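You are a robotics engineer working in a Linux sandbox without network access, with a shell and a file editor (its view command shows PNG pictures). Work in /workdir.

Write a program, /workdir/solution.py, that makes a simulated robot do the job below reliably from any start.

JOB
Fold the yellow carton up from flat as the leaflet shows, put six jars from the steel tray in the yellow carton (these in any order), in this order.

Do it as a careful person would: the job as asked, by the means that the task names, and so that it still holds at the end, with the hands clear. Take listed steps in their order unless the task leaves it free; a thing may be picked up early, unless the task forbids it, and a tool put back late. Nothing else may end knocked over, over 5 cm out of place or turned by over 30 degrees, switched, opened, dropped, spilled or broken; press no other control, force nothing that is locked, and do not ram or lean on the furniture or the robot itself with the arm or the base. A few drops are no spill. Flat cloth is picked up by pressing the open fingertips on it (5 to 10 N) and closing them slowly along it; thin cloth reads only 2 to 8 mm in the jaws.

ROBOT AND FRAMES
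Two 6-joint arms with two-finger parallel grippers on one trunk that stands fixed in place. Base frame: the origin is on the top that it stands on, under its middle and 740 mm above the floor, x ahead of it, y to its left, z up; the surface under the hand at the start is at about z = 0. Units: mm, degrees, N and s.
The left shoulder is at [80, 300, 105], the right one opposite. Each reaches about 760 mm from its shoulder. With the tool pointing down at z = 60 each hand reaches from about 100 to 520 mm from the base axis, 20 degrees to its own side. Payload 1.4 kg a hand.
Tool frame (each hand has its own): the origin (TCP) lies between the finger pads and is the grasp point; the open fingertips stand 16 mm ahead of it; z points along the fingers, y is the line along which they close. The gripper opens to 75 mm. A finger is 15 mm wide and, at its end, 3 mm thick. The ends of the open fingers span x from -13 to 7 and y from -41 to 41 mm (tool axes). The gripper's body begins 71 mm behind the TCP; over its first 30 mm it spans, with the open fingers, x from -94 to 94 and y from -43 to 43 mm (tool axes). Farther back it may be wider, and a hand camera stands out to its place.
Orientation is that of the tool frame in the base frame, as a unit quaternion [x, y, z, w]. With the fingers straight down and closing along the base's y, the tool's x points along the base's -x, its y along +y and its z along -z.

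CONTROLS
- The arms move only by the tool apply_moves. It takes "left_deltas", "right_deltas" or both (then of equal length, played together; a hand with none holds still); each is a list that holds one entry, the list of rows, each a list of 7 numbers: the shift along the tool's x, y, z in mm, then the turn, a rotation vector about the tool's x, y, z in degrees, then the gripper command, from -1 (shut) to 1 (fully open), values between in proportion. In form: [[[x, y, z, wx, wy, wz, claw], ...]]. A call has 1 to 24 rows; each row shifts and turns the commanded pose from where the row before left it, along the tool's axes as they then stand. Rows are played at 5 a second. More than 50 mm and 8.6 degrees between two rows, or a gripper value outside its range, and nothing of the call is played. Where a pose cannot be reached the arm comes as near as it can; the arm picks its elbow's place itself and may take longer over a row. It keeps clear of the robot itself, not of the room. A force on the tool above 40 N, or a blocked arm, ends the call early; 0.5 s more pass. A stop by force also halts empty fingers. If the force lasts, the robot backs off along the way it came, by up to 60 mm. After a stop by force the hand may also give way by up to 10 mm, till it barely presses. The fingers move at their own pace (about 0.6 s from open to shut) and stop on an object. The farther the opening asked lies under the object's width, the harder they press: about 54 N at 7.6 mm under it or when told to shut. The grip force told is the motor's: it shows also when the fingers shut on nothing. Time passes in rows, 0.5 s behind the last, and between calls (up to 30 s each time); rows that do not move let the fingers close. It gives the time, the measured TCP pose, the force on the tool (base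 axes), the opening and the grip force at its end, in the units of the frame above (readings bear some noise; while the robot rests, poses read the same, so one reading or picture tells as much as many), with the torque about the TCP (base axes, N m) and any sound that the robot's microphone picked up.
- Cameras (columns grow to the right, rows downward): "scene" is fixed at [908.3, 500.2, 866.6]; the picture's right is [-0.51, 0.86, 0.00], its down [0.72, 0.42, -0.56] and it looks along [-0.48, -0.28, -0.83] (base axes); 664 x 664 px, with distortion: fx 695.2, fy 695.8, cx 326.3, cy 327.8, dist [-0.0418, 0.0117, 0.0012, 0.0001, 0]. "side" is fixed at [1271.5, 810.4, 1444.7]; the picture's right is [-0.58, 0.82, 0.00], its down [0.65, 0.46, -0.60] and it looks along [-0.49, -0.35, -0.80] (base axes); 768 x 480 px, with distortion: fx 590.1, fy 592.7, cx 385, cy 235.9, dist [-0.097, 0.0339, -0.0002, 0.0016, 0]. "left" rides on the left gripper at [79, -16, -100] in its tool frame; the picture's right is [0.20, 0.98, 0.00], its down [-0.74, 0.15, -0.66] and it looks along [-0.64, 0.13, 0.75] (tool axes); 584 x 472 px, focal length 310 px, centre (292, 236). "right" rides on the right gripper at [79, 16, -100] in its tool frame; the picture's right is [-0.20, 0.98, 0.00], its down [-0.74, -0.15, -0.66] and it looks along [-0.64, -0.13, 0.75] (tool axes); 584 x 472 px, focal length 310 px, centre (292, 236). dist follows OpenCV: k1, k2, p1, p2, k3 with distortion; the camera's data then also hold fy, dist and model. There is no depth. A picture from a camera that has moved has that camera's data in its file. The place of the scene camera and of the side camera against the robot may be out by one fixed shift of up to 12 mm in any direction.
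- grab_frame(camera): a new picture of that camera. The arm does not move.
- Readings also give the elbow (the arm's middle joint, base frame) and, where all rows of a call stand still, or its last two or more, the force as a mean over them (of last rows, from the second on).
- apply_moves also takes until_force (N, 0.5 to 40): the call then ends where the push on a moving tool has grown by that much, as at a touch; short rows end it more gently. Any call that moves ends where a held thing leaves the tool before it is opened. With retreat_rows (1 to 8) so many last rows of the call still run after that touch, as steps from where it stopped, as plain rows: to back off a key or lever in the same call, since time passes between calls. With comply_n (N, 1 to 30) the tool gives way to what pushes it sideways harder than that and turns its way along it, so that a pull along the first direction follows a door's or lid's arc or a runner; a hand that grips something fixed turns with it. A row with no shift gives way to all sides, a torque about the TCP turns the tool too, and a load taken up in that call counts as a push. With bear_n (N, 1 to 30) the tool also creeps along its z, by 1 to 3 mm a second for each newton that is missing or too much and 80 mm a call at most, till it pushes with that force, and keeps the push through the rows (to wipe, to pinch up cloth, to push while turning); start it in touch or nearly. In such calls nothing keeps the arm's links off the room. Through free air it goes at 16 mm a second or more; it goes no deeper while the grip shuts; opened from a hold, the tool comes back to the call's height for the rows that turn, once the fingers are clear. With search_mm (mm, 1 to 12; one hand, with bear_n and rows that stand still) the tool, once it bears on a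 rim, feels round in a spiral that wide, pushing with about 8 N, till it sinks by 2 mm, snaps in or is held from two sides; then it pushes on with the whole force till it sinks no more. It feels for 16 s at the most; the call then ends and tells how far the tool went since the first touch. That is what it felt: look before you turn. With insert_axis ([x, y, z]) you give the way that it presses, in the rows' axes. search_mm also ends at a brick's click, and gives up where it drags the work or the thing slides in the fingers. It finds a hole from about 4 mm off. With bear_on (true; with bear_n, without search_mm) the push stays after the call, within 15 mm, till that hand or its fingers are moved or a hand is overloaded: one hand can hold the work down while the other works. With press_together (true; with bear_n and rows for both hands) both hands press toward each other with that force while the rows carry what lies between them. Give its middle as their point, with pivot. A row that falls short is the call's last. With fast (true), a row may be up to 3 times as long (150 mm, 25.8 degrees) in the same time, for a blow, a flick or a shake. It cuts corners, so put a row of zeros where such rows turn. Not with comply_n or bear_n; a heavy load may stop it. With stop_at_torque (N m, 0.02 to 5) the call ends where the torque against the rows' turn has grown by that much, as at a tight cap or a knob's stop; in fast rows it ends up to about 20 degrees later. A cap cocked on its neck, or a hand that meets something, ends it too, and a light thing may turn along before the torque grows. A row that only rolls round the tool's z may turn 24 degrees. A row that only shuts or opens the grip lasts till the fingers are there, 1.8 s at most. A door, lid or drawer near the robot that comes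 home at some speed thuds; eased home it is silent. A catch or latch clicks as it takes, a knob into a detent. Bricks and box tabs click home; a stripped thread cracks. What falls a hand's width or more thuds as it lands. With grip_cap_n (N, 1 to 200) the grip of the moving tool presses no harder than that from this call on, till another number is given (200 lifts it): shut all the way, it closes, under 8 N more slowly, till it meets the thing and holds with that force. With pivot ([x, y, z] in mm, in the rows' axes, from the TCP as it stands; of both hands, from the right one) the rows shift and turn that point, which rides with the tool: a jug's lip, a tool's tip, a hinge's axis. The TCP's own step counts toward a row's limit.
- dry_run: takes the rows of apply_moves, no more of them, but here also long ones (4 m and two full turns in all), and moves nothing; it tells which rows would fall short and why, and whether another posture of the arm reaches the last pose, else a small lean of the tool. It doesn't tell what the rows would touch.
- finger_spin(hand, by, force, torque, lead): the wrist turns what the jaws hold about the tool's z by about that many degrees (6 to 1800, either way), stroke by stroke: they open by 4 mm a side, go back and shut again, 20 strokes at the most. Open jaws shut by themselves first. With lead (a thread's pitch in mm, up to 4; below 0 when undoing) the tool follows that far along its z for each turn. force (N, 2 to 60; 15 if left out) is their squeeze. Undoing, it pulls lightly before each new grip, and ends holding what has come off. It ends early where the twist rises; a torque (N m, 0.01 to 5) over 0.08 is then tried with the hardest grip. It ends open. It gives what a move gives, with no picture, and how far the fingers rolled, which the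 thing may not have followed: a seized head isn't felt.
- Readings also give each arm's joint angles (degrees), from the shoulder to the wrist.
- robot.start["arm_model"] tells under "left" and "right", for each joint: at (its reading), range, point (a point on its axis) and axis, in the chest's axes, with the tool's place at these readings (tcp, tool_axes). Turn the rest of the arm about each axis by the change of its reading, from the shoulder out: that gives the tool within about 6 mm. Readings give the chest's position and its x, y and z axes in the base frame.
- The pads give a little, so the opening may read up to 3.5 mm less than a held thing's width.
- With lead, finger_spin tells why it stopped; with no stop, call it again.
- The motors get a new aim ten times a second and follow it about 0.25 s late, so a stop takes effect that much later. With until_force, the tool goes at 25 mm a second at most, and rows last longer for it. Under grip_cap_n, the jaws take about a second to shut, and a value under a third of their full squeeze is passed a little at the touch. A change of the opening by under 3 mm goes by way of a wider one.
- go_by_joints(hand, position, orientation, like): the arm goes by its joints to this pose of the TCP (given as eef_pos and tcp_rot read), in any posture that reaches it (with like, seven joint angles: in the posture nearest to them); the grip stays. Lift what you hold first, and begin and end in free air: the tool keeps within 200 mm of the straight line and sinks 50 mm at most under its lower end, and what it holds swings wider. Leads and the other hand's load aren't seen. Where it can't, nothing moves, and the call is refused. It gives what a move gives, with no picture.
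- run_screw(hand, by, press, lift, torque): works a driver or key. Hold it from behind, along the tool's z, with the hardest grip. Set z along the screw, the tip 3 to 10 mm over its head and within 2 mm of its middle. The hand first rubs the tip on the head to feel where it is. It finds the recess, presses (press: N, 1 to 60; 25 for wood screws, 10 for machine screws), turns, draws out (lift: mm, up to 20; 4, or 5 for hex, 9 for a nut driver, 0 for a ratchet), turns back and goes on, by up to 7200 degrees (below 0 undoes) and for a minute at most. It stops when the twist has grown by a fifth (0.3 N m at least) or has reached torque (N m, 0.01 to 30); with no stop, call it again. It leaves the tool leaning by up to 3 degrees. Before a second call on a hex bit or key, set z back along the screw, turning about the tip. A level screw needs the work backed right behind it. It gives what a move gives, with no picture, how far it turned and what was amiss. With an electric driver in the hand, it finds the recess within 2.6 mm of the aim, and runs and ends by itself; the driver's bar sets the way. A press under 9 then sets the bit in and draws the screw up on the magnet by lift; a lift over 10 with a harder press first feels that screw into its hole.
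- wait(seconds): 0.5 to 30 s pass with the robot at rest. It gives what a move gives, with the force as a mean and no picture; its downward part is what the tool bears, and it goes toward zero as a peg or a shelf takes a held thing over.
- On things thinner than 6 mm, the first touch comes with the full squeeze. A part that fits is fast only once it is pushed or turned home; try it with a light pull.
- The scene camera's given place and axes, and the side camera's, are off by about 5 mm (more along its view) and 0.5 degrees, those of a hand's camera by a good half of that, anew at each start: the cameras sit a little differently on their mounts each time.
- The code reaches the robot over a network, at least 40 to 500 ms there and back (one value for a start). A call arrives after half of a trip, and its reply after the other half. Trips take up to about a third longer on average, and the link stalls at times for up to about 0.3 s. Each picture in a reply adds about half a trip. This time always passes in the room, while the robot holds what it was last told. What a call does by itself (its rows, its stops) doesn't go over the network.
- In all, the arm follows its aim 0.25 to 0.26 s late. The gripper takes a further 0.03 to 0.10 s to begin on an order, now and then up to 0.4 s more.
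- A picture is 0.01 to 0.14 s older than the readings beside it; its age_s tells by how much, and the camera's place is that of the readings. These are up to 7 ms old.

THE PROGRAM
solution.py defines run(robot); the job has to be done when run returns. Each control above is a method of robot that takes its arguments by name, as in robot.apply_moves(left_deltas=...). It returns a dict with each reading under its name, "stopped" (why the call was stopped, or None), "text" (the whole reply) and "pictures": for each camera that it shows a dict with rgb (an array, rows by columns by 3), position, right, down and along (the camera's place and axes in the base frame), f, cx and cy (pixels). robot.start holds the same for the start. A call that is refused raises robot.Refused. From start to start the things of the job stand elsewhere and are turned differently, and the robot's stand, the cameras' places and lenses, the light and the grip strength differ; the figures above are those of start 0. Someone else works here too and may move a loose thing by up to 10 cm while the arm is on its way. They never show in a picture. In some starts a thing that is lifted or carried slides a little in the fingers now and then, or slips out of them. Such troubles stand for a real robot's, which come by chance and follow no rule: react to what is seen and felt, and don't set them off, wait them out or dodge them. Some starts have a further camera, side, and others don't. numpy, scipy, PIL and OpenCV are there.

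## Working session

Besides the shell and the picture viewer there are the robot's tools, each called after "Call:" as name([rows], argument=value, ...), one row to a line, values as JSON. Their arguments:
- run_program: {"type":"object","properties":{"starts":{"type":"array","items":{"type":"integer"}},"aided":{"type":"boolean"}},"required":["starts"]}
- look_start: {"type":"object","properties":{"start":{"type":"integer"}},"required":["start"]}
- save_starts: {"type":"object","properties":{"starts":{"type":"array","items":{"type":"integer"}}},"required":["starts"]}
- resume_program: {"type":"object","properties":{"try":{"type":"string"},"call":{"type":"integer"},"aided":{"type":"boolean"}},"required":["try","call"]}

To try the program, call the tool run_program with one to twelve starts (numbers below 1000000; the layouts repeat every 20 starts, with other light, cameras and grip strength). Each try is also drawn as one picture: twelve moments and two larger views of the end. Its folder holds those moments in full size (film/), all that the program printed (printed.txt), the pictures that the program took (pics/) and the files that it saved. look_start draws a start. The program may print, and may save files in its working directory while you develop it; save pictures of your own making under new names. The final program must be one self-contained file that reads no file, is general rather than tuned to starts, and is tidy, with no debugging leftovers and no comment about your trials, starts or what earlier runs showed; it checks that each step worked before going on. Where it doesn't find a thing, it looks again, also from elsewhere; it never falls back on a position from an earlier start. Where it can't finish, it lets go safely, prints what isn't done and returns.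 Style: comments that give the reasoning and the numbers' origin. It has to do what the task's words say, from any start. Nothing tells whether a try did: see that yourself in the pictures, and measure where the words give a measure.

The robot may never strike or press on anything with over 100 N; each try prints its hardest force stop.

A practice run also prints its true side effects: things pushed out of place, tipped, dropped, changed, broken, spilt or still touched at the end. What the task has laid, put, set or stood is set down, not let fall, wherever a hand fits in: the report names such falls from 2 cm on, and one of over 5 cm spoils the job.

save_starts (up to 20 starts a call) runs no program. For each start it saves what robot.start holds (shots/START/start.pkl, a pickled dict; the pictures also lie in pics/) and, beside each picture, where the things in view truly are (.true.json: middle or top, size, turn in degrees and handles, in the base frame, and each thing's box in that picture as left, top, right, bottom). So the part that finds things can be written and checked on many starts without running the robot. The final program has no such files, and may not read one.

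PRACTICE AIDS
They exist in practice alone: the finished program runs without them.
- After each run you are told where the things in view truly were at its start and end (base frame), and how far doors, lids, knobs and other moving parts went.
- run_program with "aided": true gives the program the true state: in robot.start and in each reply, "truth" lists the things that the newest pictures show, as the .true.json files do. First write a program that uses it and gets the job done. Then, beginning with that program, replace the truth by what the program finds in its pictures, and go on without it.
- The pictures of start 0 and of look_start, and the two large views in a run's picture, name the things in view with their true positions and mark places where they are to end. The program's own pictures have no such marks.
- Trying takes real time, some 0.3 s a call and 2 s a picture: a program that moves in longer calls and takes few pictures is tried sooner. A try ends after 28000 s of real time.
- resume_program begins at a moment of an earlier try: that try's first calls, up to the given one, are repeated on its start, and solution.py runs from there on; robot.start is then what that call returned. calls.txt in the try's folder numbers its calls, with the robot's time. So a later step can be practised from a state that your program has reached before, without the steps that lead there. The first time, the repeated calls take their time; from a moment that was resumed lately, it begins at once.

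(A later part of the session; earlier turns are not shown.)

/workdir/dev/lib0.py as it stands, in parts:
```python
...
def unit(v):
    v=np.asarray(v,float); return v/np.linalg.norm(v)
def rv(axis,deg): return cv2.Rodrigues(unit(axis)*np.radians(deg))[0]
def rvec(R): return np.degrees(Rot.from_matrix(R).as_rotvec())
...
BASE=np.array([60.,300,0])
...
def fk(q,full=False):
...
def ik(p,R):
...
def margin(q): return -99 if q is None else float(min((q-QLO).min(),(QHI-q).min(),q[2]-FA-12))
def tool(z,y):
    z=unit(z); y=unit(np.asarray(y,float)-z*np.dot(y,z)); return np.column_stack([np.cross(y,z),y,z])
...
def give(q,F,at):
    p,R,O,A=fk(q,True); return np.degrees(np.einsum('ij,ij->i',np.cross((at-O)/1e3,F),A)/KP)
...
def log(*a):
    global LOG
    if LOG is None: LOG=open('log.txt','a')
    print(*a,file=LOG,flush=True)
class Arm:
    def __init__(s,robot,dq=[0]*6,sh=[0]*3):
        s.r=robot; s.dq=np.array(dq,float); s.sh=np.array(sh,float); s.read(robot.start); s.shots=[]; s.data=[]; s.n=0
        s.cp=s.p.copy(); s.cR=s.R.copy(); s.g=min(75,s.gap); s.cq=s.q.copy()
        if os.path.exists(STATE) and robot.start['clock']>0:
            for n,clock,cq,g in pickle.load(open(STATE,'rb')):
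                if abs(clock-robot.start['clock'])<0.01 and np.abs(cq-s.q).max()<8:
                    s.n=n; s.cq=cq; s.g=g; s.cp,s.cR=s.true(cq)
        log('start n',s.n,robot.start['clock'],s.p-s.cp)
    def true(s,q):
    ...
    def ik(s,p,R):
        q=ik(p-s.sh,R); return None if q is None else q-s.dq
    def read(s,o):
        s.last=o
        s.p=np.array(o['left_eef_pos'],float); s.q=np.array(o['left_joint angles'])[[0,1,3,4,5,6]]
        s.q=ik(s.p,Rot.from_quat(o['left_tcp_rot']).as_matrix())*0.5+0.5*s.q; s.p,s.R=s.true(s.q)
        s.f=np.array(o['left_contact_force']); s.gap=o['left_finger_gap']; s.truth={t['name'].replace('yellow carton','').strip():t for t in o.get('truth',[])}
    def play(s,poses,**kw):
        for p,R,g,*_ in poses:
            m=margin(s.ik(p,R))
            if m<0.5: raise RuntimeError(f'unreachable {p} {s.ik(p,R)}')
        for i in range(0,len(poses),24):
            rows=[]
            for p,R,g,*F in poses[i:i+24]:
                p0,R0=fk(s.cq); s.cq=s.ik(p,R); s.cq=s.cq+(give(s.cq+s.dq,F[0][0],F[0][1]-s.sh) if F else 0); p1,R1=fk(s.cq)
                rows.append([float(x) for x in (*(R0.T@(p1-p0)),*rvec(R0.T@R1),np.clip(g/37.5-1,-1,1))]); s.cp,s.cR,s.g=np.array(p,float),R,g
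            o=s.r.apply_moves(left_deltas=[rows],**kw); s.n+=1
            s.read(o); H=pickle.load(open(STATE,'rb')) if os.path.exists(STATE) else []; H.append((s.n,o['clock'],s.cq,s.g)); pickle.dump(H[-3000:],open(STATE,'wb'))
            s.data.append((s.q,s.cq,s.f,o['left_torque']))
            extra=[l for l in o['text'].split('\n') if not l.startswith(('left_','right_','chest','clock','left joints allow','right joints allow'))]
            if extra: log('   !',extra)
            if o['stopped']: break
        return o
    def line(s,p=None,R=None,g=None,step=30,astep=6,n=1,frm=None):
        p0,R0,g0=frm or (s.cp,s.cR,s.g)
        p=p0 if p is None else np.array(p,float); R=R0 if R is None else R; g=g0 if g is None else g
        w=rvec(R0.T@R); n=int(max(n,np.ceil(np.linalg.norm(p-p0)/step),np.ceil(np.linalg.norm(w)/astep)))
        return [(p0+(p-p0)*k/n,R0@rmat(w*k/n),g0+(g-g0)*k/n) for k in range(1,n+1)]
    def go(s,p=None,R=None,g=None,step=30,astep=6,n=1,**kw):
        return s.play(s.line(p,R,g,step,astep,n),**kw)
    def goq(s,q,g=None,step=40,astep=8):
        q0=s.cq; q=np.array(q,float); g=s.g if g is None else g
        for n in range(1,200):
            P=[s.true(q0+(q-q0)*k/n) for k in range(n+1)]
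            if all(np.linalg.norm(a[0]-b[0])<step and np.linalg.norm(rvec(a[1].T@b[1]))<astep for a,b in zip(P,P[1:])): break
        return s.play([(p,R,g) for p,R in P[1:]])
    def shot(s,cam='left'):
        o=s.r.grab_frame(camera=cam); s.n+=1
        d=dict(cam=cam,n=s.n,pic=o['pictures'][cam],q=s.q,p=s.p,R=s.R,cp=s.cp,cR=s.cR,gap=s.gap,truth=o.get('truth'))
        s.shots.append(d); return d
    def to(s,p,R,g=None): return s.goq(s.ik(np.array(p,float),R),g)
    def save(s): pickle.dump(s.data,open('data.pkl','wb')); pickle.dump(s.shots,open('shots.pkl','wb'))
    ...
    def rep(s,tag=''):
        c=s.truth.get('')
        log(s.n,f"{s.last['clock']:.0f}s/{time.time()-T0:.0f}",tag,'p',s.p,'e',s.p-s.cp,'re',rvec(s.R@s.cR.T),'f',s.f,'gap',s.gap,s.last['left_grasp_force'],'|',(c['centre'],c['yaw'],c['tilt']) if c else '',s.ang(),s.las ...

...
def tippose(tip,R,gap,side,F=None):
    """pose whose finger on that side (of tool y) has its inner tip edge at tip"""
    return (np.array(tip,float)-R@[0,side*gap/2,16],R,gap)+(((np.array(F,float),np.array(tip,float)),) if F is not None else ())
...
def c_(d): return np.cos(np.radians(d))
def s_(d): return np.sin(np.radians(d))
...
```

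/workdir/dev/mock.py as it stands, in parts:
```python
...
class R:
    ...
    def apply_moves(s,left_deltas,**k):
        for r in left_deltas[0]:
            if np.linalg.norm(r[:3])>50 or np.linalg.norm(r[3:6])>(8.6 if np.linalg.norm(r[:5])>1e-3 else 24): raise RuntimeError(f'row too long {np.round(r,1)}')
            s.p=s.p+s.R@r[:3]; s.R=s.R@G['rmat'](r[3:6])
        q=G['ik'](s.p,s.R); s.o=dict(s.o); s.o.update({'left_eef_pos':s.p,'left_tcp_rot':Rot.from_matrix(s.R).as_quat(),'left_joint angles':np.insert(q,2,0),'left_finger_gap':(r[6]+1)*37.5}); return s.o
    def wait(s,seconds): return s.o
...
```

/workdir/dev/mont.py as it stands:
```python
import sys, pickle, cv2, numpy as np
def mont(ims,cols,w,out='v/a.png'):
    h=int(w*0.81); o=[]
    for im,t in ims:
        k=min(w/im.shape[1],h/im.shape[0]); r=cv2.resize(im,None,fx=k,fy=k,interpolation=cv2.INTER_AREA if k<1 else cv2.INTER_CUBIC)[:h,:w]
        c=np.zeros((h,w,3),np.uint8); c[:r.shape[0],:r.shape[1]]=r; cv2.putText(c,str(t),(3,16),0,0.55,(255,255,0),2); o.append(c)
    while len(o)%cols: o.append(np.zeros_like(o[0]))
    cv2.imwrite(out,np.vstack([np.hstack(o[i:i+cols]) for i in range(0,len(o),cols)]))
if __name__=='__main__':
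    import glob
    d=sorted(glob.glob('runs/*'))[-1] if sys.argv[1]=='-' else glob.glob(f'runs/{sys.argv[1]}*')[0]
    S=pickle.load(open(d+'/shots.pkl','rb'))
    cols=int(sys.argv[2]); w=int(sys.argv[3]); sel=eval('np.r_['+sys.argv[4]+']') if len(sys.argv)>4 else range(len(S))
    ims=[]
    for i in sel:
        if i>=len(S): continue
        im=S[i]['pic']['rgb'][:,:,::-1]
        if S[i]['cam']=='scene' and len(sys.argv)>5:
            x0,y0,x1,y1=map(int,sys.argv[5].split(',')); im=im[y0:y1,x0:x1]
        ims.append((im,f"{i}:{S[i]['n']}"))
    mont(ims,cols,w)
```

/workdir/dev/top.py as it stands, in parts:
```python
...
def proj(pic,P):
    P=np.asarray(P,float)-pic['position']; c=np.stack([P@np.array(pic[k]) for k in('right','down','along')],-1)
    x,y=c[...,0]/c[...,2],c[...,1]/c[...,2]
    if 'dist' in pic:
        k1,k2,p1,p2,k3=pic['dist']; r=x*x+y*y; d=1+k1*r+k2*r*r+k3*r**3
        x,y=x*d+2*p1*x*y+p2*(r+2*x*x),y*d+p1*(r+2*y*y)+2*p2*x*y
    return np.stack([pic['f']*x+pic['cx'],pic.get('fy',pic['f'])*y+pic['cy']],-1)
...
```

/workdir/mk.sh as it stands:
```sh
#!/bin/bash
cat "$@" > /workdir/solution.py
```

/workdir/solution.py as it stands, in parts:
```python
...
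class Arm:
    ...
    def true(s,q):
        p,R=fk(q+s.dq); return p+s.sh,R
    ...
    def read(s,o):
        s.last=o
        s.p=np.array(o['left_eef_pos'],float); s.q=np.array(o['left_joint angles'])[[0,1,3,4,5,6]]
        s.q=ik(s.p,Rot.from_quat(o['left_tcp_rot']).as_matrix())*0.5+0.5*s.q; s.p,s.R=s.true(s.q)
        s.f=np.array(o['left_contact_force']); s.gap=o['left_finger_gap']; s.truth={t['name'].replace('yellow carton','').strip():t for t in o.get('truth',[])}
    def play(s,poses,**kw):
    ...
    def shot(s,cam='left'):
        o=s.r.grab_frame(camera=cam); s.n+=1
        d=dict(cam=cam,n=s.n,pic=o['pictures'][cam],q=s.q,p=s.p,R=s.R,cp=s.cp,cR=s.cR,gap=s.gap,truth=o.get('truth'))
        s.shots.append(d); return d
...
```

View /workdir/v/a.png

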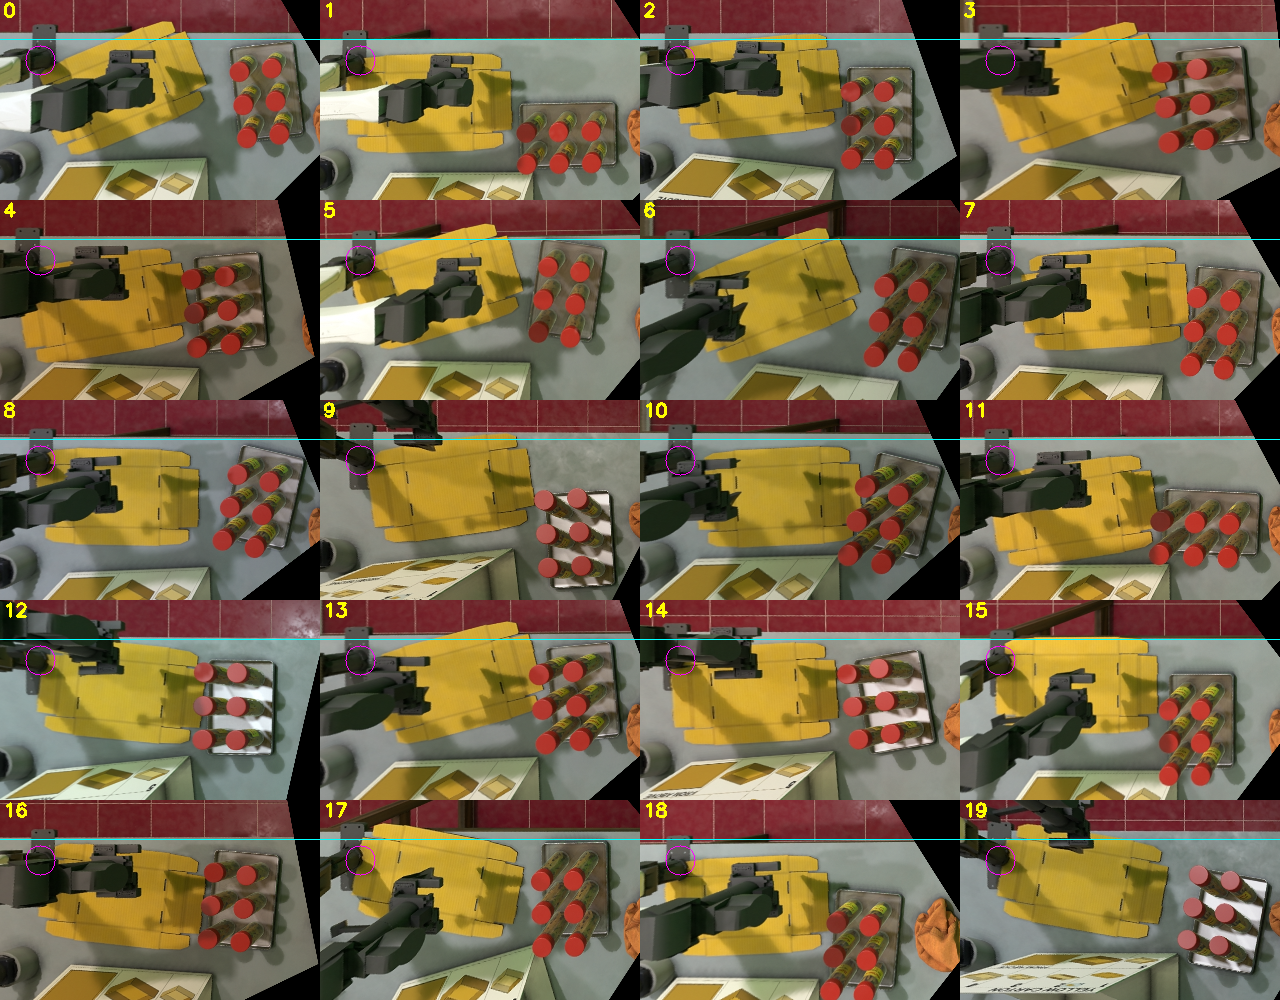

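```bash
cd /workdir
cat > dev/p.py <<'E'
EDGE=362
class Box:
    def __init__(s,a):
        t=a.truth['']; s.c=np.array([*t['centre'][:2],0.]); s.yaw=t['yaw']-180; s.t=a.truth
        w=a.truth.get('front wall')
        if w: s.yaw=np.degrees(np.arctan2(w['axis'][1],w['axis'][0]))
    @property
    def R(s): return rv(Z,s.yaw)
    def at(s,u,v,z=0): return s.c+s.R@[u,v,z]
    def ang(s,name,default=0): return s.t[name]['now'] if name in s.t else default
    def wall(s,sv,u): return s.at(u,sv*91.5,1.5),sv*s.R[:,1]
    def end(s,su,v=0): return s.at(su*130.5,v,1.5),su*s.R[:,0]
def hold(H,out,t,r,sg,pi,gap,F=None,off=0):
    ax=np.cross(out,Z); M=rv(ax,t); d=M@out; tip=H+d*r+off
    R=tool(-d*c_(pi)+ax*s_(pi),sg*(M@Z))
    return (tip-16*R[:,2],R,gap)+(((np.array(F,float),tip),) if F is not None else ())
def best(a,fn,pitches=range(-40,41,5)):
    b=max((min(min(margin(a.ik(*P[:2])) for P in fn(sg,pi)),6)-abs(pi)*0.03,sg,pi) for sg in (1,-1) for pi in pitches)
    log('   best',b); return b[1:]
def span(a,b,step): return np.linspace(a,b,int(np.ceil(abs(b-a)/step))+1)[1:]
def push(a,u,dist):
    b=Box(a); n=b.R[:,1]; P=b.at(u,-144.4)-n*14
    R=tool(-Z+-0.25*n,b.R[:,0]); 
    if margin(a.ik(P,R))<3: R=R@rv(Z,180)
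    T=lambda p,F=None:tippose(p,R,0,1,F)
    a.to(*T(P+40*Z)); a.go(*T(P+3*Z),step=15); a.play([T(P,[0,0,-3])]*2); a.rep('push0')
    a.play([T(P+Y*d,[0,0,-3]) for d in span(0,dist+11,10)]); a.rep('push1')
    a.go(a.cp+[0,-8,50])
def catch(a,H,out,L,r,sg,pi,t0=40):
    """L flap length"""
    p,R,_=hold(H,out,t0,r,sg,pi,0); n=rv(np.cross(out,Z),t0)@Z
    low=H+out*(L-12)-Z*(12*np.tan(np.radians(t0))+9)   # lower tip
    p0=low+n*25-16*R[:,2]
    a.to(p0+out*35+Z*60,R,50); a.go(p0+out*25,step=25); a.go(p0,step=12); a.rep('under')
    a.go(p,g=0,n=6); a.go(n=2); a.rep('caught')
def wall(a,sv,u,top=147,secs=6):
    b=Box(a); H,out=b.wall(sv,u)
    sg,pi=best(a,lambda sg,pi:[hold(H,out,t,29,sg,pi,0) for t in (40,90,120,top)])
    catch(a,H,out,53,29,sg,pi)
    a.play([hold(H,out,t,29,sg,pi,0,[0,0,-2]) for t in span(40,top,8)]); a.rep('top')
    a.read(a.r.wait(seconds=secs)); a.n+=1
    a.play([hold(H,out,t,29,sg,pi,0) for t in span(top,86,8)]); a.rep('back')
    a.go(g=40,n=2); a.go(a.cp-50*a.cR[:,2]); a.rep('free')
def carry(a,sv,u,way,lift=8):
    b=Box(a); t=b.ang('front wall' if sv>0 else 'back wall',82); path=[]; cur=np.array([*b.c[:2],b.yaw])
    way=np.array(way,float); way[:,2]+=360*round((b.yaw-way[0,2])/360)
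    for w in way:
        n=int(np.ceil(max(abs(w[2]-cur[2])/7,np.linalg.norm(w[:2]-cur[:2])/15))); path+=[cur+(w-cur)*k/n for k in range(1,n+1)]; cur=w
    def at(w,sg,pi,g=0,z=0):
        R=rv(Z,w[2]); return hold(np.array([w[0],w[1],1.5+z])+R@[u,sv*91.5,0],sv*R[:,1],t,27,sg,pi,g)
    w0=[*b.c[:2],b.yaw]
    sg,pi=best(a,lambda sg,pi:[at(w,sg,pi) for w in [w0]+path],[0])
    p,R,_=at(w0,sg,pi); a.to(p-45*R[:,2],R,40); a.go(p,step=20); a.go(g=0,n=3); a.go(p+Z*lift); a.rep('lifted')
    a.play([at(w,sg,pi,0,lift) for w in path]); a.go(a.cp-Z*lift); a.rep('carried')
    a.go(g=40,n=2); a.go(a.cp-50*a.cR[:,2]); a.rep('free')
E
cat > dev/e.py <<'E'
@guard
def run(a):
    b=Box(a); u=40
    push(a,u,EDGE+38-b.at(u,144.4)[1]); a.shot('scene')
    wall(a,1,50); a.shot('scene')
    carry(a,1,0,[(320,280,-45),(310,280,-100),(330,255,-160)]); a.shot('scene')
E
./mk.sh dev/lib0.py dev/p.py dev/e.py; python3 dev/mock.py 8 293,255,3; cat /tmp/mock/log.txt | grep best
```

```text
MOCK FAIL [('run', "wall(a,1,50); a.shot('scene')"), ('wall', 'catch(a,H,out,53,29,sg,pi)')] RuntimeError('unreachable [355.7 373.2  65.4] [-28.   36.8  80.9  88.9  50.8 -51.1]')

   best (5.7, -1, 10)
```

```bash
cd /workdir; python3 - <<'E'
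s=open('dev/lib0.py').read()
s=s.replace("""    def to(s,p,R,g=None): return s.goq(s.ik(np.array(p,float),R),g)""","""    def lean(s,p,R):
        p=np.array(p,float); ax=unit(np.cross(p-BASE,Z))
        for k in range(0,60,2):
            if margin(s.ik(p,rv(ax,k)@R))>1.5: return p,rv(ax,k)@R
        return p,R
    def to(s,p,R,g=None): return s.goq(s.ik(*s.lean(p,R)),g)""")
open('dev/lib0.py','w').write(s)
s=open('dev/p.py').read()
s=s.replace("a.go(p0+out*25,step=25)","a.go(p0+out*25,R,step=25)").replace("a.go(a.cp-50*a.cR[:,2])","a.go(*a.lean(a.cp-50*a.cR[:,2],a.cR))").replace("a.go(p,step=20); a.go(g=0","a.go(p,R,step=20); a.go(g=0").replace("a.go(a.cp+[0,-8,50])","a.go(*a.lean(a.cp+[0,-8,50],a.cR))")
open('dev/p.py','w').write(s)
E
./mk.sh dev/lib0.py dev/p.py dev/e.py; python3 dev/mock.py 8 293,255,3; cat /tmp/mock/log.txt | grep best
```

```text
MOCK FAIL [('run', "wall(a,1,50); a.shot('scene')"), ('wall', 'a.play([hold(H,out,t,29,sg,pi,0,[0,0,-2]) for t in span(40,top,8)]); a')] RuntimeError('row too long [ 2.8 -0.1  1.8 -8.5  1.1  1.6 -1. ]')

   best (5.7, -1, 10)
```

```bash
cd /workdir; python3 - <<'E'
s=open('dev/lib0.py').read()
i=s.index("        for i in range(0,len(poses),24):"); j=s.index("    def line(")
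s=s[:i]+'''        seq=[]; q0=s.cq; g0=s.g
        for p,R,g,*F in poses:
            q=s.ik(p,R); q=q+(give(q+s.dq,F[0][0],F[0][1]-s.sh) if F else 0)
            for n in range(1,99):
                Q=[q0+(q-q0)*k/n for k in range(n+1)]; P=[fk(x) for x in Q]
                rows=[[*(R0.T@(p1-p0)),*rvec(R0.T@R1)] for (p0,R0),(p1,R1) in zip(P,P[1:])]
                if all(np.linalg.norm(r[:3])<49 and np.linalg.norm(r[3:])<8.55 for r in rows): break
            seq+=[([float(x) for x in (*r,np.clip(g/37.5-1,-1,1))],x,p,R,g) for r,x in zip(rows,Q[1:])]; q0=q
        for i in range(0,len(seq),24):
            part=seq[i:i+24]; _,s.cq,s.cp,s.cR,s.g=part[-1]; s.cp=np.array(s.cp,float)
            o=s.r.apply_moves(left_deltas=[[x[0] for x in part]],**kw); s.n+=1
            s.read(o); s.keep()
            extra=[l for l in o['text'].split('\\n') if not l.startswith(('left_','right_','chest','clock','left joints allow','right joints allow'))]
            if extra: log('   !',extra)
            if o['stopped']: break
        return o
    def keep(s):
        H=pickle.load(open(STATE,'rb')) if os.path.exists(STATE) else []; H.append((s.n,s.last['clock'],s.cq,s.g,s.q,s.cp,s.cR)); pickle.dump(H[-3000:],open(STATE,'wb'))
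    def wait(s,t): s.read(s.r.wait(seconds=t)); s.n+=1; s.keep()
'''+s[j:]
i=s.index("            for n,clock,cq,g in pickle"); j=s.index("        log('start n'")
s=s[:i]+'''            H=pickle.load(open(STATE,'rb'))[::-1]; h=min(H,key=lambda h:np.abs(h[4]-s.q).max()+0.02*abs(h[1]-robot.start['clock'])); log('match',np.abs(h[4]-s.q).max(),h[1])
            s.n,_,s.cq,s.g,_,s.cp,s.cR=h
'''+s[j:]
s=s.replace("s.shots.append(d); return d","s.shots.append(d); s.last['clock']=o.get('clock',s.last['clock']); s.keep(); return d")
open('dev/lib0.py','w').write(s)
s=open('dev/p.py').read()
s=s.replace("a.read(a.r.wait(seconds=secs)); a.n+=1","a.wait(secs)").replace("span(40,top,8)","span(40,top,7.5)")
open('dev/p.py','w').write(s)
E
rm -f dev/state.pkl /tmp/mock/state.pkl; ./mk.sh dev/lib0.py dev/p.py dev/e.py; python3 dev/mock.py 8 293,255,183 fw=82; cat /tmp/mock/log.txt | grep best
```

```text
MOCK FAIL [('run', "carry(a,1,0,[(320,280,-45),(310,280,-100),(330,255,-160)]); a.shot('sc"), ('carry', "a.play([at(w,sg,pi,0,lift) for w in path]); a.go(a.cp-Z*lift); a.rep('")] RuntimeError('unreachable [379.1 179.1  52.1] [  28.5   20.9   97.5   71.6   93.6 -121. ]')

   best (5.7, -1, 10)
   best (-12.824721529500067, -1, 0)
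```

```bash
cd /workdir; cat > dev/e.py <<'E'
@guard
def run(a):
    b=Box(a); u=40
    push(a,u,EDGE+38-b.at(u,144.4)[1]); a.shot('scene')
    wall(a,1,50); a.shot('scene')
    carry(a,1,0,[(320,280,-45),(310,280,-90)]); a.shot('scene')
E
./mk.sh dev/lib0.py dev/p.py dev/e.py; python3 dev/mock.py 8 293,255,183 fw=82
```

```text
MOCK ok
```

Call:
run_program(starts=[8], aided=true)

```text
start 8: the program ran to its end; ended at 37 s after 18 calls; force stops 0; side effects: none; picture: runs/010_start8/film.png
truly, at the start (base frame, mm): yellow carton middle [293.0, 197.0, 2.0], turned 179.0 degrees; jar middle [710.0, 294.0, 54.0], turned 161.0 degrees; yellow carton inside top [293.0, 193.0, 3.0], turned 179.0 degrees; jar middle [794.0, 275.0, 54.0], turned 178.0 degrees; jar middle [755.0, 104.0, 54.0], turned 153.0 degrees; jar middle [691.0, 208.0, 54.0], turned 170.0 degrees; jar middle [775.0, 189.0, 54.0], turned -174.0 degrees; jar middle [671.0, 123.0, 54.0], turned 175.0 degrees; yellow carton left front ear middle [464.0, 311.0, 2.0], turned to 0.0 degrees (shut 90.0, open 0.0); yellow carton front wall middle [295.0, 315.0, 2.0], turned to 0.0 degrees (shut 90.0, open 0.0); yellow carton left outer wall middle [450.0, 194.0, 2.0], turned to 0.0 degrees (shut 90.0, open 0.0); yellow carton left wall top middle [480.0, 194.0, 2.0], turned to 0.0 degrees (shut 90.0, open 0.0); leaflet middle [362.0, -116.0, 133.0], turned -178.0 degrees; yellow carton left inner wall middle [510.0, 193.0, 2.0], turned to 0.0 degrees (shut 90.0, open 0.0); yellow carton left back ear middle [460.0, 77.0, 2.0], turned to 0.0 degrees (shut 90.0, open 0.0); yellow carton back wall middle [291.0, 79.0, 2.0], turned to 0.0 degrees (shut 90.0, open 0.0)
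truly, at the end (base frame, mm): yellow carton middle [295.0, 227.0, 2.0], turned -179.0 degrees; jar middle [710.0, 294.0, 54.0], turned 161.0 degrees; yellow carton inside top [295.0, 223.0, 3.0], turned -179.0 degrees; jar middle [794.0, 275.0, 54.0], turned 178.0 degrees; jar middle [755.0, 104.0, 54.0], turned 153.0 degrees; jar middle [691.0, 208.0, 54.0], turned 170.0 degrees; jar middle [775.0, 189.0, 54.0], turned -174.0 degrees; jar middle [671.0, 123.0, 54.0], turned 175.0 degrees; yellow carton front wall middle [293.0, 334.0, 24.0], turned to 55.4 degrees (shut 90.0, open 0.0); yellow carton right front ear middle [124.0, 332.0, 21.0], turned to -4.7 degrees (shut 90.0, open 0.0); yellow carton left front ear middle [462.0, 336.0, 22.0], turned to 0.0 degrees (shut 90.0, open 0.0); leaflet middle [362.0, -116.0, 133.0], turned -178.0 degrees; yellow carton right outer wall middle [138.0, 224.0, 2.0], turned to 0.5 degrees (shut 90.0, open 0.0); yellow carton left outer wall middle [453.0, 230.0, 2.0], turned to 0.6 degrees (shut 90.0, open 0.0); yellow carton right wall top middle [108.0, 223.0, 2.0], turned to 0.0 degrees (shut 90.0, open 0.0); yellow carton left wall top middle [483.0, 231.0, 2.0], turned to 0.0 degrees (shut 90.0, open 0.0)
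truly, parts that move: yellow carton left front ear turns from 90 (shut) to 0 (open) degrees: 0 at the start, 0 to 0 on the way, 0 at the end; yellow carton front wall turns from 90 (shut) to 0 (open) degrees: 0 at the start, 0 to 96 on the way, 55.4 at the end; yellow carton left outer wall turns from 90 (shut) to 0 (open) degrees: 0 at the start, 0 to 0.8 on the way, 0.6 at the end; yellow carton left wall top turns from 90 (shut) to 0 (open) degrees: 0 at the start, 0 to 0 on the way, 0 at the end; yellow carton left inner wall turns from 90 (shut) to 0 (open) degrees: 0 at the start, 0 to 0 on the way, 0 at the end; yellow carton left back ear turns from 90 (shut) to 0 (open) degrees: 0 at the start, 0 to 0 on the way, 0 at the end; yellow carton back wall turns from 90 (shut) to 0 (open) degrees: 0 at the start, -0.1 to 1.1 on the way, 1 at the end; yellow carton right back ear turns from 90 (shut) to 0 (open) degrees: 0 at the start, 0 to 0 on the way, 0 at the end
```

```bash
cd /workdir; ./L; python3 dev/mont.py - 3 430
```

```text
start n 0 0.0 [0. 0. 0.]
3 5s/8 push0 p [329.2 42.4 19.1] e [-0.7 0.7 3.5] re [-0.1 -0.1 0.1] f [-1.5 2.6 4.5] gap 0.0 41.8 | ([293, 197, 2.0], 179, 0) 
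4 8s/14 push1 p [336.8 92.7 18.4] e [6.9 -19.5 2.8] re [-4.6 -1.3 -0.9] f [5. -6.7 3.3] gap 0.0 41.9 | ([289, 236, 2.0], -177, 0) 
 best (5.85, -1, 5)
9 14s/24 under p [325.8 376.1 10.3] e [-2. 1.1 -1.5] re [-0.3 0.3 -0.3] f [1.8 4. -0.8] gap 50.0 0.0 | ([286, 244, 2.0], -177, 0) 
11 17s/30 caught p [325.2 367.3 35.7] e [-2.7 -5. 5.4] re [-2.5 0.8 1.1] f [-0.7 0.7 -0.1] gap 2.2 55.0 | ([286, 231, 3.0], -177, 0) fw=35 
12 21s/39 top p [332.1 302.9 52.2] e [0.4 2.6 26.2] re [1.6 0.1 -1.3] f [-0.4 0.5 13.2] gap 12.5 55.2 | ([285, 226, 2.0], -180, 0) fw=96 bw=1 rfe=-18 
14 30s/54 back p [335. 329.6 60.9] e [5.4 -11.4 14.5] re [-2.9 -2.5 0.6] f [-3.3 -4. 6.5] gap 2.0 54.8 | ([293, 225, 2.0], -177, 0) fw=80 low=1 rfe=-20 bw=1 
16 32s/57 free p [323.5 342.9 94.2] e [-1.5 -1.4 -1.8] re [-0.5 0.3 0.1] f [0.4 0.4 -2.4] gap 40.2 0.0 | ([295, 227, 2.0], -179, 0) fw=55 rfe=-5 
 best (-30.43643232670074, 1, 0)
FAIL [('run', "carry(a,1,0,[(320,280,-45),(310,280,-90)]); a.shot('scene')"), ('carry', 'p,R,_=at(w0,sg,pi); a.to(p-45*R[:,2],R,40); a.go(p,R,step=20); a.go(g=')] RuntimeError('unreachable [292.2 365.2 69.3] [-48.9 -13.
```

View /workdir/v/a.png

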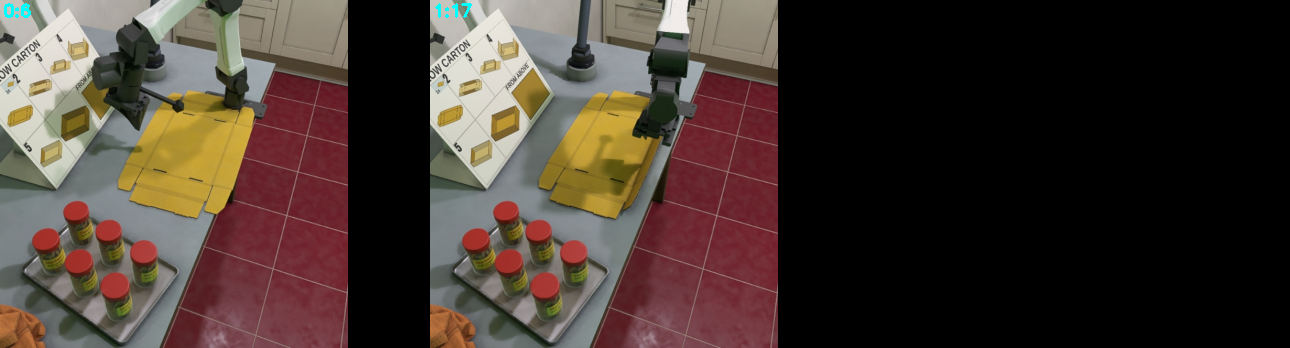

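```bash
cd /workdir; python3 - <<'E'
import pickle,cv2,numpy as np,sys
sys.path.insert(0,'dev'); from top import proj
ims=[]
def crop(pic,t):
    c=proj(pic,[70,300,30]).astype(int); im=cv2.copyMakeBorder(pic['rgb'][:,:,::-1],80,80,80,80,0)[c[1]+10:c[1]+150,c[0]+10:c[0]+150]
    im=cv2.resize(im,None,fx=3,fy=3,interpolation=cv2.INTER_CUBIC)
    for z in (0,50):
        P=proj(pic,[[60+35*np.cos(a),300+35*np.sin(a),z] for a in np.linspace(0,6.28,24)])
        for p in P: cv2.circle(im,tuple(((p-c+70)*3).astype(int)),1,(255,0,255),-1)
    cv2.putText(im,t,(3,16),0,0.6,(0,255,255),2); ims.append(im)
S=pickle.load(open('runs/010_start8/shots.pkl','rb'))
for s in S: crop(s['pic'],'run')
for s in (15,17,19,2):
    crop(pickle.load(open(f'shots/{s}/start.pkl','rb'))['pictures']['scene'],str(s))
cv2.imwrite('v/a.png',np.vstack([np.hstack(ims[:3]),np.hstack(ims[3:6])]))
E
```

```text
(no output)
```

View /workdir/v/a.png

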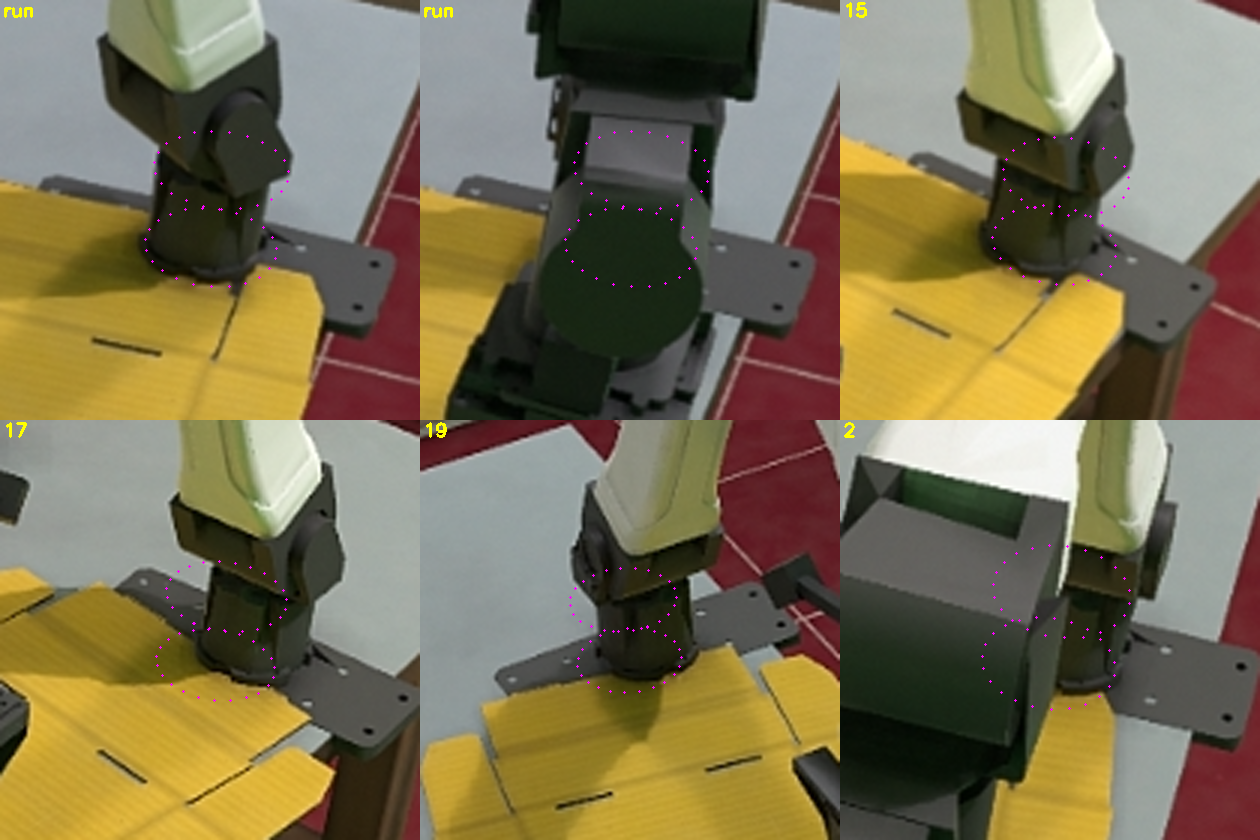

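```bash
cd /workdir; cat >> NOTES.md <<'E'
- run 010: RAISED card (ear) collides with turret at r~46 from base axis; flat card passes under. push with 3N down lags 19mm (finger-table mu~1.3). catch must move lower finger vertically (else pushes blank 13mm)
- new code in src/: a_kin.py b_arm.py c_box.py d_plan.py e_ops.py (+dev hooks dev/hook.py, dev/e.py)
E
mkdir -p src; cat > src/a_kin.py <<'E'
import itertools

import cv2
import numpy as np
from scipy import ndimage, optimize, sparse
from scipy.sparse import csgraph
from scipy.spatial.transform import Rotation

X, Y, Z = np.eye(3)


class Trouble(Exception):
    """A step could not be done; the message says which."""


# ---------------------------------------------------------------- geometry

def sin(deg):
    return np.sin(np.radians(deg))


def cos(deg):
    return np.cos(np.radians(deg))


def angle(y, x):
    return np.degrees(np.arctan2(y, x))


def wrap(deg):
    return (deg + 180) % 360 - 180


def norm(v):
    return np.linalg.norm(v, axis=-1)


def unit(v):
    v = np.asarray(v, float)
    return v / norm(v)[..., None]


def rot(axis, deg):
    """Rotation matrices about one axis, for one angle or an array of them."""
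    x, y, z = unit(axis)
    k = np.array([[0, -z, y], [z, 0, -x], [-y, x, 0]])
    a = np.radians(np.asarray(deg, float))[..., None, None]
    return np.eye(3) + np.sin(a) * k + (1 - np.cos(a)) * (k @ k)


def rotvec(R):
    return np.degrees(Rotation.from_matrix(R).as_rotvec())


def from_rotvec(w):
    return Rotation.from_rotvec(np.radians(w)).as_matrix()


def tool(z, y):
    """The tool's axes for fingers that point along z and close along y."""
    z = unit(z)
    y = unit(y - z * np.dot(y, z))
    return np.column_stack([np.cross(y, z), y, z])


def span(a, b, step):
    """Even steps from a (left out) to b, none longer than step."""
    return np.linspace(a, b, max(1, int(np.ceil(abs(b - a) / step))) + 1)[1:]


# ---------------------------------------------------------------- kinematics
# Lengths and ranges of the left arm, as robot.start["arm_model"] gives them.
# Its third joint never moves and is left out here.

BASE = np.array([60., 300, 0])
UPPER_ARM, FOREARM, ELBOW_BEND = 264, np.hypot(245, 60), angle(60, 245)
WRIST_TO_TCP = np.array([44, 0, 166.3])
Q_MIN = np.array([-148, -88, ELBOW_BEND + 12, -88, 2, -118.])  # elbow kept off the stretched pose
Q_MAX = np.array([173, 118, 175, 88, 178, 118.])
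DOWN = np.diag([-1., 1, -1])
TIP = 16  # the fingertips stand this far ahead of the TCP
STIFFNESS = np.array([80, 80, 80, 20, 10, 10.])  # N m/rad, from the arm's give under a known force


def chain(q):
    """TCP place and axes, and each joint's point and axis."""
    r1 = rot(Z, -q[0])
    shoulder = BASE + r1 @ [20, 0, 105]
    elbow = shoulder + r1 @ rot(Y, q[1]) @ [0, 0, UPPER_ARM]
    fore = elbow + r1 @ rot(Y, q[1] + q[2] - 90) @ [245, 0, 60]
    r4 = r1 @ rot(Y, q[1] + q[2] + q[3] - 180)
    wrist = fore + r4 @ [0, 0, -74]
    r5 = r4 @ rot(X, q[4] - 90)
    R = r5 @ rot(Z, q[5]) @ DOWN
    points = np.array([BASE, shoulder, elbow, fore, wrist, wrist])
    axes = np.array([-Z, r1[:, 1], r1[:, 1], r1[:, 1], r4[:, 0], r5[:, 2]])
    return wrist + R @ WRIST_TO_TCP, R, points, axes


def forward(q):
    return chain(q)[:2]


def inverse(p, R):
    """Joint angles (elbow up) for one pose or arrays of poses; NaN out of reach."""
    w = p - R @ WRIST_TO_TCP - BASE
    q1 = -angle(w[..., 1], w[..., 0])
    local = rot(Z, q1) @ R
    q5 = 90 + np.degrees(np.arcsin(np.clip(local[..., 1, 2], -1, 1)))
    pitch = angle(local[..., 0, 2], local[..., 2, 2]) % 360
    r = np.hypot(w[..., 0], w[..., 1]) - 20 - 74 * sin(pitch)
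    h = w[..., 2] - 105 - 74 * cos(pitch)
    c = (r * r + h * h - UPPER_ARM ** 2 - FOREARM ** 2) / (2 * UPPER_ARM * FOREARM)
    bend = np.degrees(np.arccos(np.where(abs(c) <= 1, c, np.nan)))
    q2 = angle(r, h) - angle(FOREARM * sin(bend), UPPER_ARM + FOREARM * cos(bend))
    q3 = bend + ELBOW_BEND
    roll = rot(X, 90 - q5) @ rot(Y, 180 - pitch) @ local @ DOWN
    return np.stack([q1, q2, q3, pitch - q2 - q3, q5, angle(roll[..., 1, 0], roll[..., 0, 0])], -1)


def margin(q):
    """Degrees left to the nearest joint limit."""
    return np.nan_to_num(np.minimum(q - Q_MIN, Q_MAX - q).min(-1), nan=-99)


def give(q, force, at):
    """How far the soft joints must be led on for the arm to press with that force there."""
    _, _, points, axes = chain(q)
    return np.degrees((np.cross((at - points) / 1000, force) * axes).sum(1) / STIFFNESS)


E
cat > src/b_arm.py <<'E'
# ---------------------------------------------------------------- the arm

class Way:
    """A waypoint: TCP place and axes, opening, and the force to press with at the fingertips."""

    def __init__(self, p, R, gap=None, force=None):
        self.p, self.R, self.gap, self.force = np.array(p, float), R, gap, force

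    def but(self, shift=(0, 0, 0), back=0, gap=None, force=None):
        return Way(self.p + shift - back * self.R[:, 2], self.R, self.gap if gap is None else gap, force)


def at_tip(tip, R, gap, side=0, force=None):
    """The waypoint that puts one fingertip (side: its sign on the tool's y; 0: their middle) there."""
    return Way(tip - R @ [0, side * gap / 2, TIP], R, gap, force)


class Arm:
    """The left arm, moved in true coordinates: its readings corrected by the joints' zero errors."""

    def __init__(self, robot):
        self.robot = robot
        self.zero, self.shift = np.zeros(6), np.zeros(3)
        self.read(robot.start)
        self.aim_q, self.aim_gap = self.q, 75

    def read(self, reply):
        self.reply = reply
        self.q = inverse(np.array(reply["left_eef_pos"], float), Rotation.from_quat(reply["left_tcp_rot"]).as_matrix())
        self.gap = reply["left_finger_gap"]
        self.force = np.array(reply["left_contact_force"], float)

    def pose(self, q):
        p, R = forward(q + self.zero)
        return Way(p + self.shift, R)

    @property
    def now(self):
        return self.pose(self.q)

    @property
    def aim(self):
        return self.pose(self.aim_q)

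    def joints(self, p, R):
        return inverse(p - self.shift, R) - self.zero

    def room(self, ways):
        return margin(self.joints(np.array([w.p for w in ways]), np.array([w.R for w in ways]))).min()

    def eased(self, way):
        """The wrist cannot point down high up or far in: lean the fingers outward till it can."""
        axis = np.cross(way.p - BASE, Z)
        for lean in range(0, 70, 2):
            leaned = Way(way.p, rot(axis, lean) @ way.R, way.gap)
            if self.room([leaned]) > 1.5:
                return leaned
        return way

    def play(self, ways, **options):
        """Goes through the waypoints, joint by joint between them. False if the robot stopped early."""
        rows, q0, gap = [], self.aim_q, self.aim_gap
        for way in ways:
            q = self.joints(way.p, way.R)
            if margin(q) < -3:
                raise Trouble("a pose is out of the arm's reach")
            if way.force is not None:
                q = q + give(q + self.zero, way.force, way.p + TIP * way.R[:, 2] - self.shift)
            q = np.clip(q, Q_MIN + 0.4, Q_MAX - 0.4)
            gap = gap if way.gap is None else float(np.clip(way.gap, 0, 75))
            for n in itertools.count(1):
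                qs = np.linspace(q0, q, n + 1)
                poses = [forward(x) for x in qs]
                steps = [np.r_[Ra.T @ (pb - pa), rotvec(Ra.T @ Rb)] for (pa, Ra), (pb, Rb) in zip(poses, poses[1:])]
                if all(norm(s[:3]) < 45 and norm(s[3:]) < 8.55 for s in steps):  # a row's limits
                    break
            rows += [([*map(float, s), gap / 37.5 - 1], x, gap) for s, x in zip(steps, qs[1:])]
            q0 = q
        for i in range(0, len(rows), 24):
            part = rows[i:i + 24]
            _, self.aim_q, self.aim_gap = part[-1]
            self.read(self.robot.apply_moves(left_deltas=[[row for row, _, _ in part]], **options))
            if self.reply["stopped"] or "out of reach" in self.reply["text"]:
                self.aim_q = self.q  # the robot has dropped the rest of the command
                return False
        return True

    def line(self, a, b, step=25, turn=8):
        """Waypoints along the straight line from a to b."""
        w = rotvec(a.R.T @ b.R)
        n = int(max(1, np.ceil(norm(b.p - a.p) / step), np.ceil(norm(w) / turn)))
        return [Way(a.p + (b.p - a.p) * k / n, a.R @ from_rotvec(w * k / n), b.gap, b.force) for k in range(1, n + 1)]

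    def route(self, goal, clear):
        """Waypoints to the goal, joint by joint, with the whole hand at least `clear` high on the way."""
        start = self.aim
        qs = np.linspace(self.aim_q, self.joints(goal.p, goal.R), 40)
        if np.isnan(qs).any():
            raise Trouble("a pose is out of the arm's reach")
        ways, last = [], start
        for q in qs[1:-1]:
            way = self.pose(q)
            free = min(norm((way.p - start.p)[:2]), norm((way.p - goal.p)[:2]))
            free += 0.5 * min(norm(rotvec(start.R.T @ way.R)), norm(rotvec(goal.R.T @ way.R)))
            low = min(lowest(start), lowest(goal))
            way.p[2] += max(0, min(clear, low + 2 * free) - lowest(way))
            way.gap = goal.gap
            ways.append(self.eased(way))
        kept = []
        for way, ahead in zip(ways, ways[1:] + [goal]):
            if norm(ahead.p - last.p) > 44 or norm(rotvec(last.R.T @ ahead.R)) > 8.4:
                kept.append(way)
                last = way
        return kept + [goal]

    def wait(self, seconds):
        self.read(self.robot.wait(seconds=seconds))


# The corners of the open fingertips and of the gripper's body, in tool axes, as the task gives them.
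HAND = np.array([[x, y, TIP] for x in (-13, 7) for y in (-41, 41)] +
                [[x, y, -71] for x in (-94, 94) for y in (-43, 43)], float)


def lowest(way):
    return way.p[2] + (HAND @ way.R[2]).min()


E
cat > src/c_box.py <<'E'
# ---------------------------------------------------------------- the carton
# Its frame: origin under the floor's middle, u along the long side, v across, z up.
# The blank's measures (mm) are read off pictures of it lying flat.

CARD = 3
HALF_U, HALF_V = 130.5, 91.5  # the floor, to its creases
WALL, EAR_ROOT, EAR = 52.9, 127.3, 87.3  # a long wall's height and half length; an ear's length
OUTER, TOP, INNER = 53.5, 7, 50.6  # an end: outer wall, the strip on top, inner wall without its tabs
SIDES = (1, -1)
# Each panel's outline: along its crease, and away from it.
OUTLINES = {
    "wall": [(-EAR_ROOT, 0), (EAR_ROOT, 0), (EAR_ROOT, WALL), (-EAR_ROOT, WALL)],
    "ear": [(2.9, 0), (50.5, 0), (46.5, 63), (35.5, EAR), (2.9, EAR)],
    "outer": [(-92.7, 0), (92.7, 0), (92.7, OUTER), (-92.7, OUTER)],
    "top": [(-90, 0), (90, 0), (90, TOP), (-90, TOP)],
    "inner": [(-89, 0), (89, 0), (86.5, INNER), (-86.5, INNER)],
}
CREASES = ([("wall", v) for v in SIDES] + [("ear", u, v) for u in SIDES for v in SIDES] +
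           [(name, u) for u in SIDES for name in ("outer", "top", "inner")])


class Hinge:
    """A crease in the carton's frame: a point on it, its direction, and the way the unfolded flap
    points (out) and folds to (up)."""

    def __init__(self, point, along, out, up):
        self.point, self.along, self.out, self.up = np.array(point, float), along, out, up

    def flap(self, deg):
        """The flap's direction and its inner face's normal when folded by deg."""
        return self.out * cos(deg) + self.up * sin(deg), self.up * cos(deg) - self.out * sin(deg)

    def next(self, deg, length):
        """The parallel crease at the far side of the flap."""
        out, up = self.flap(deg)
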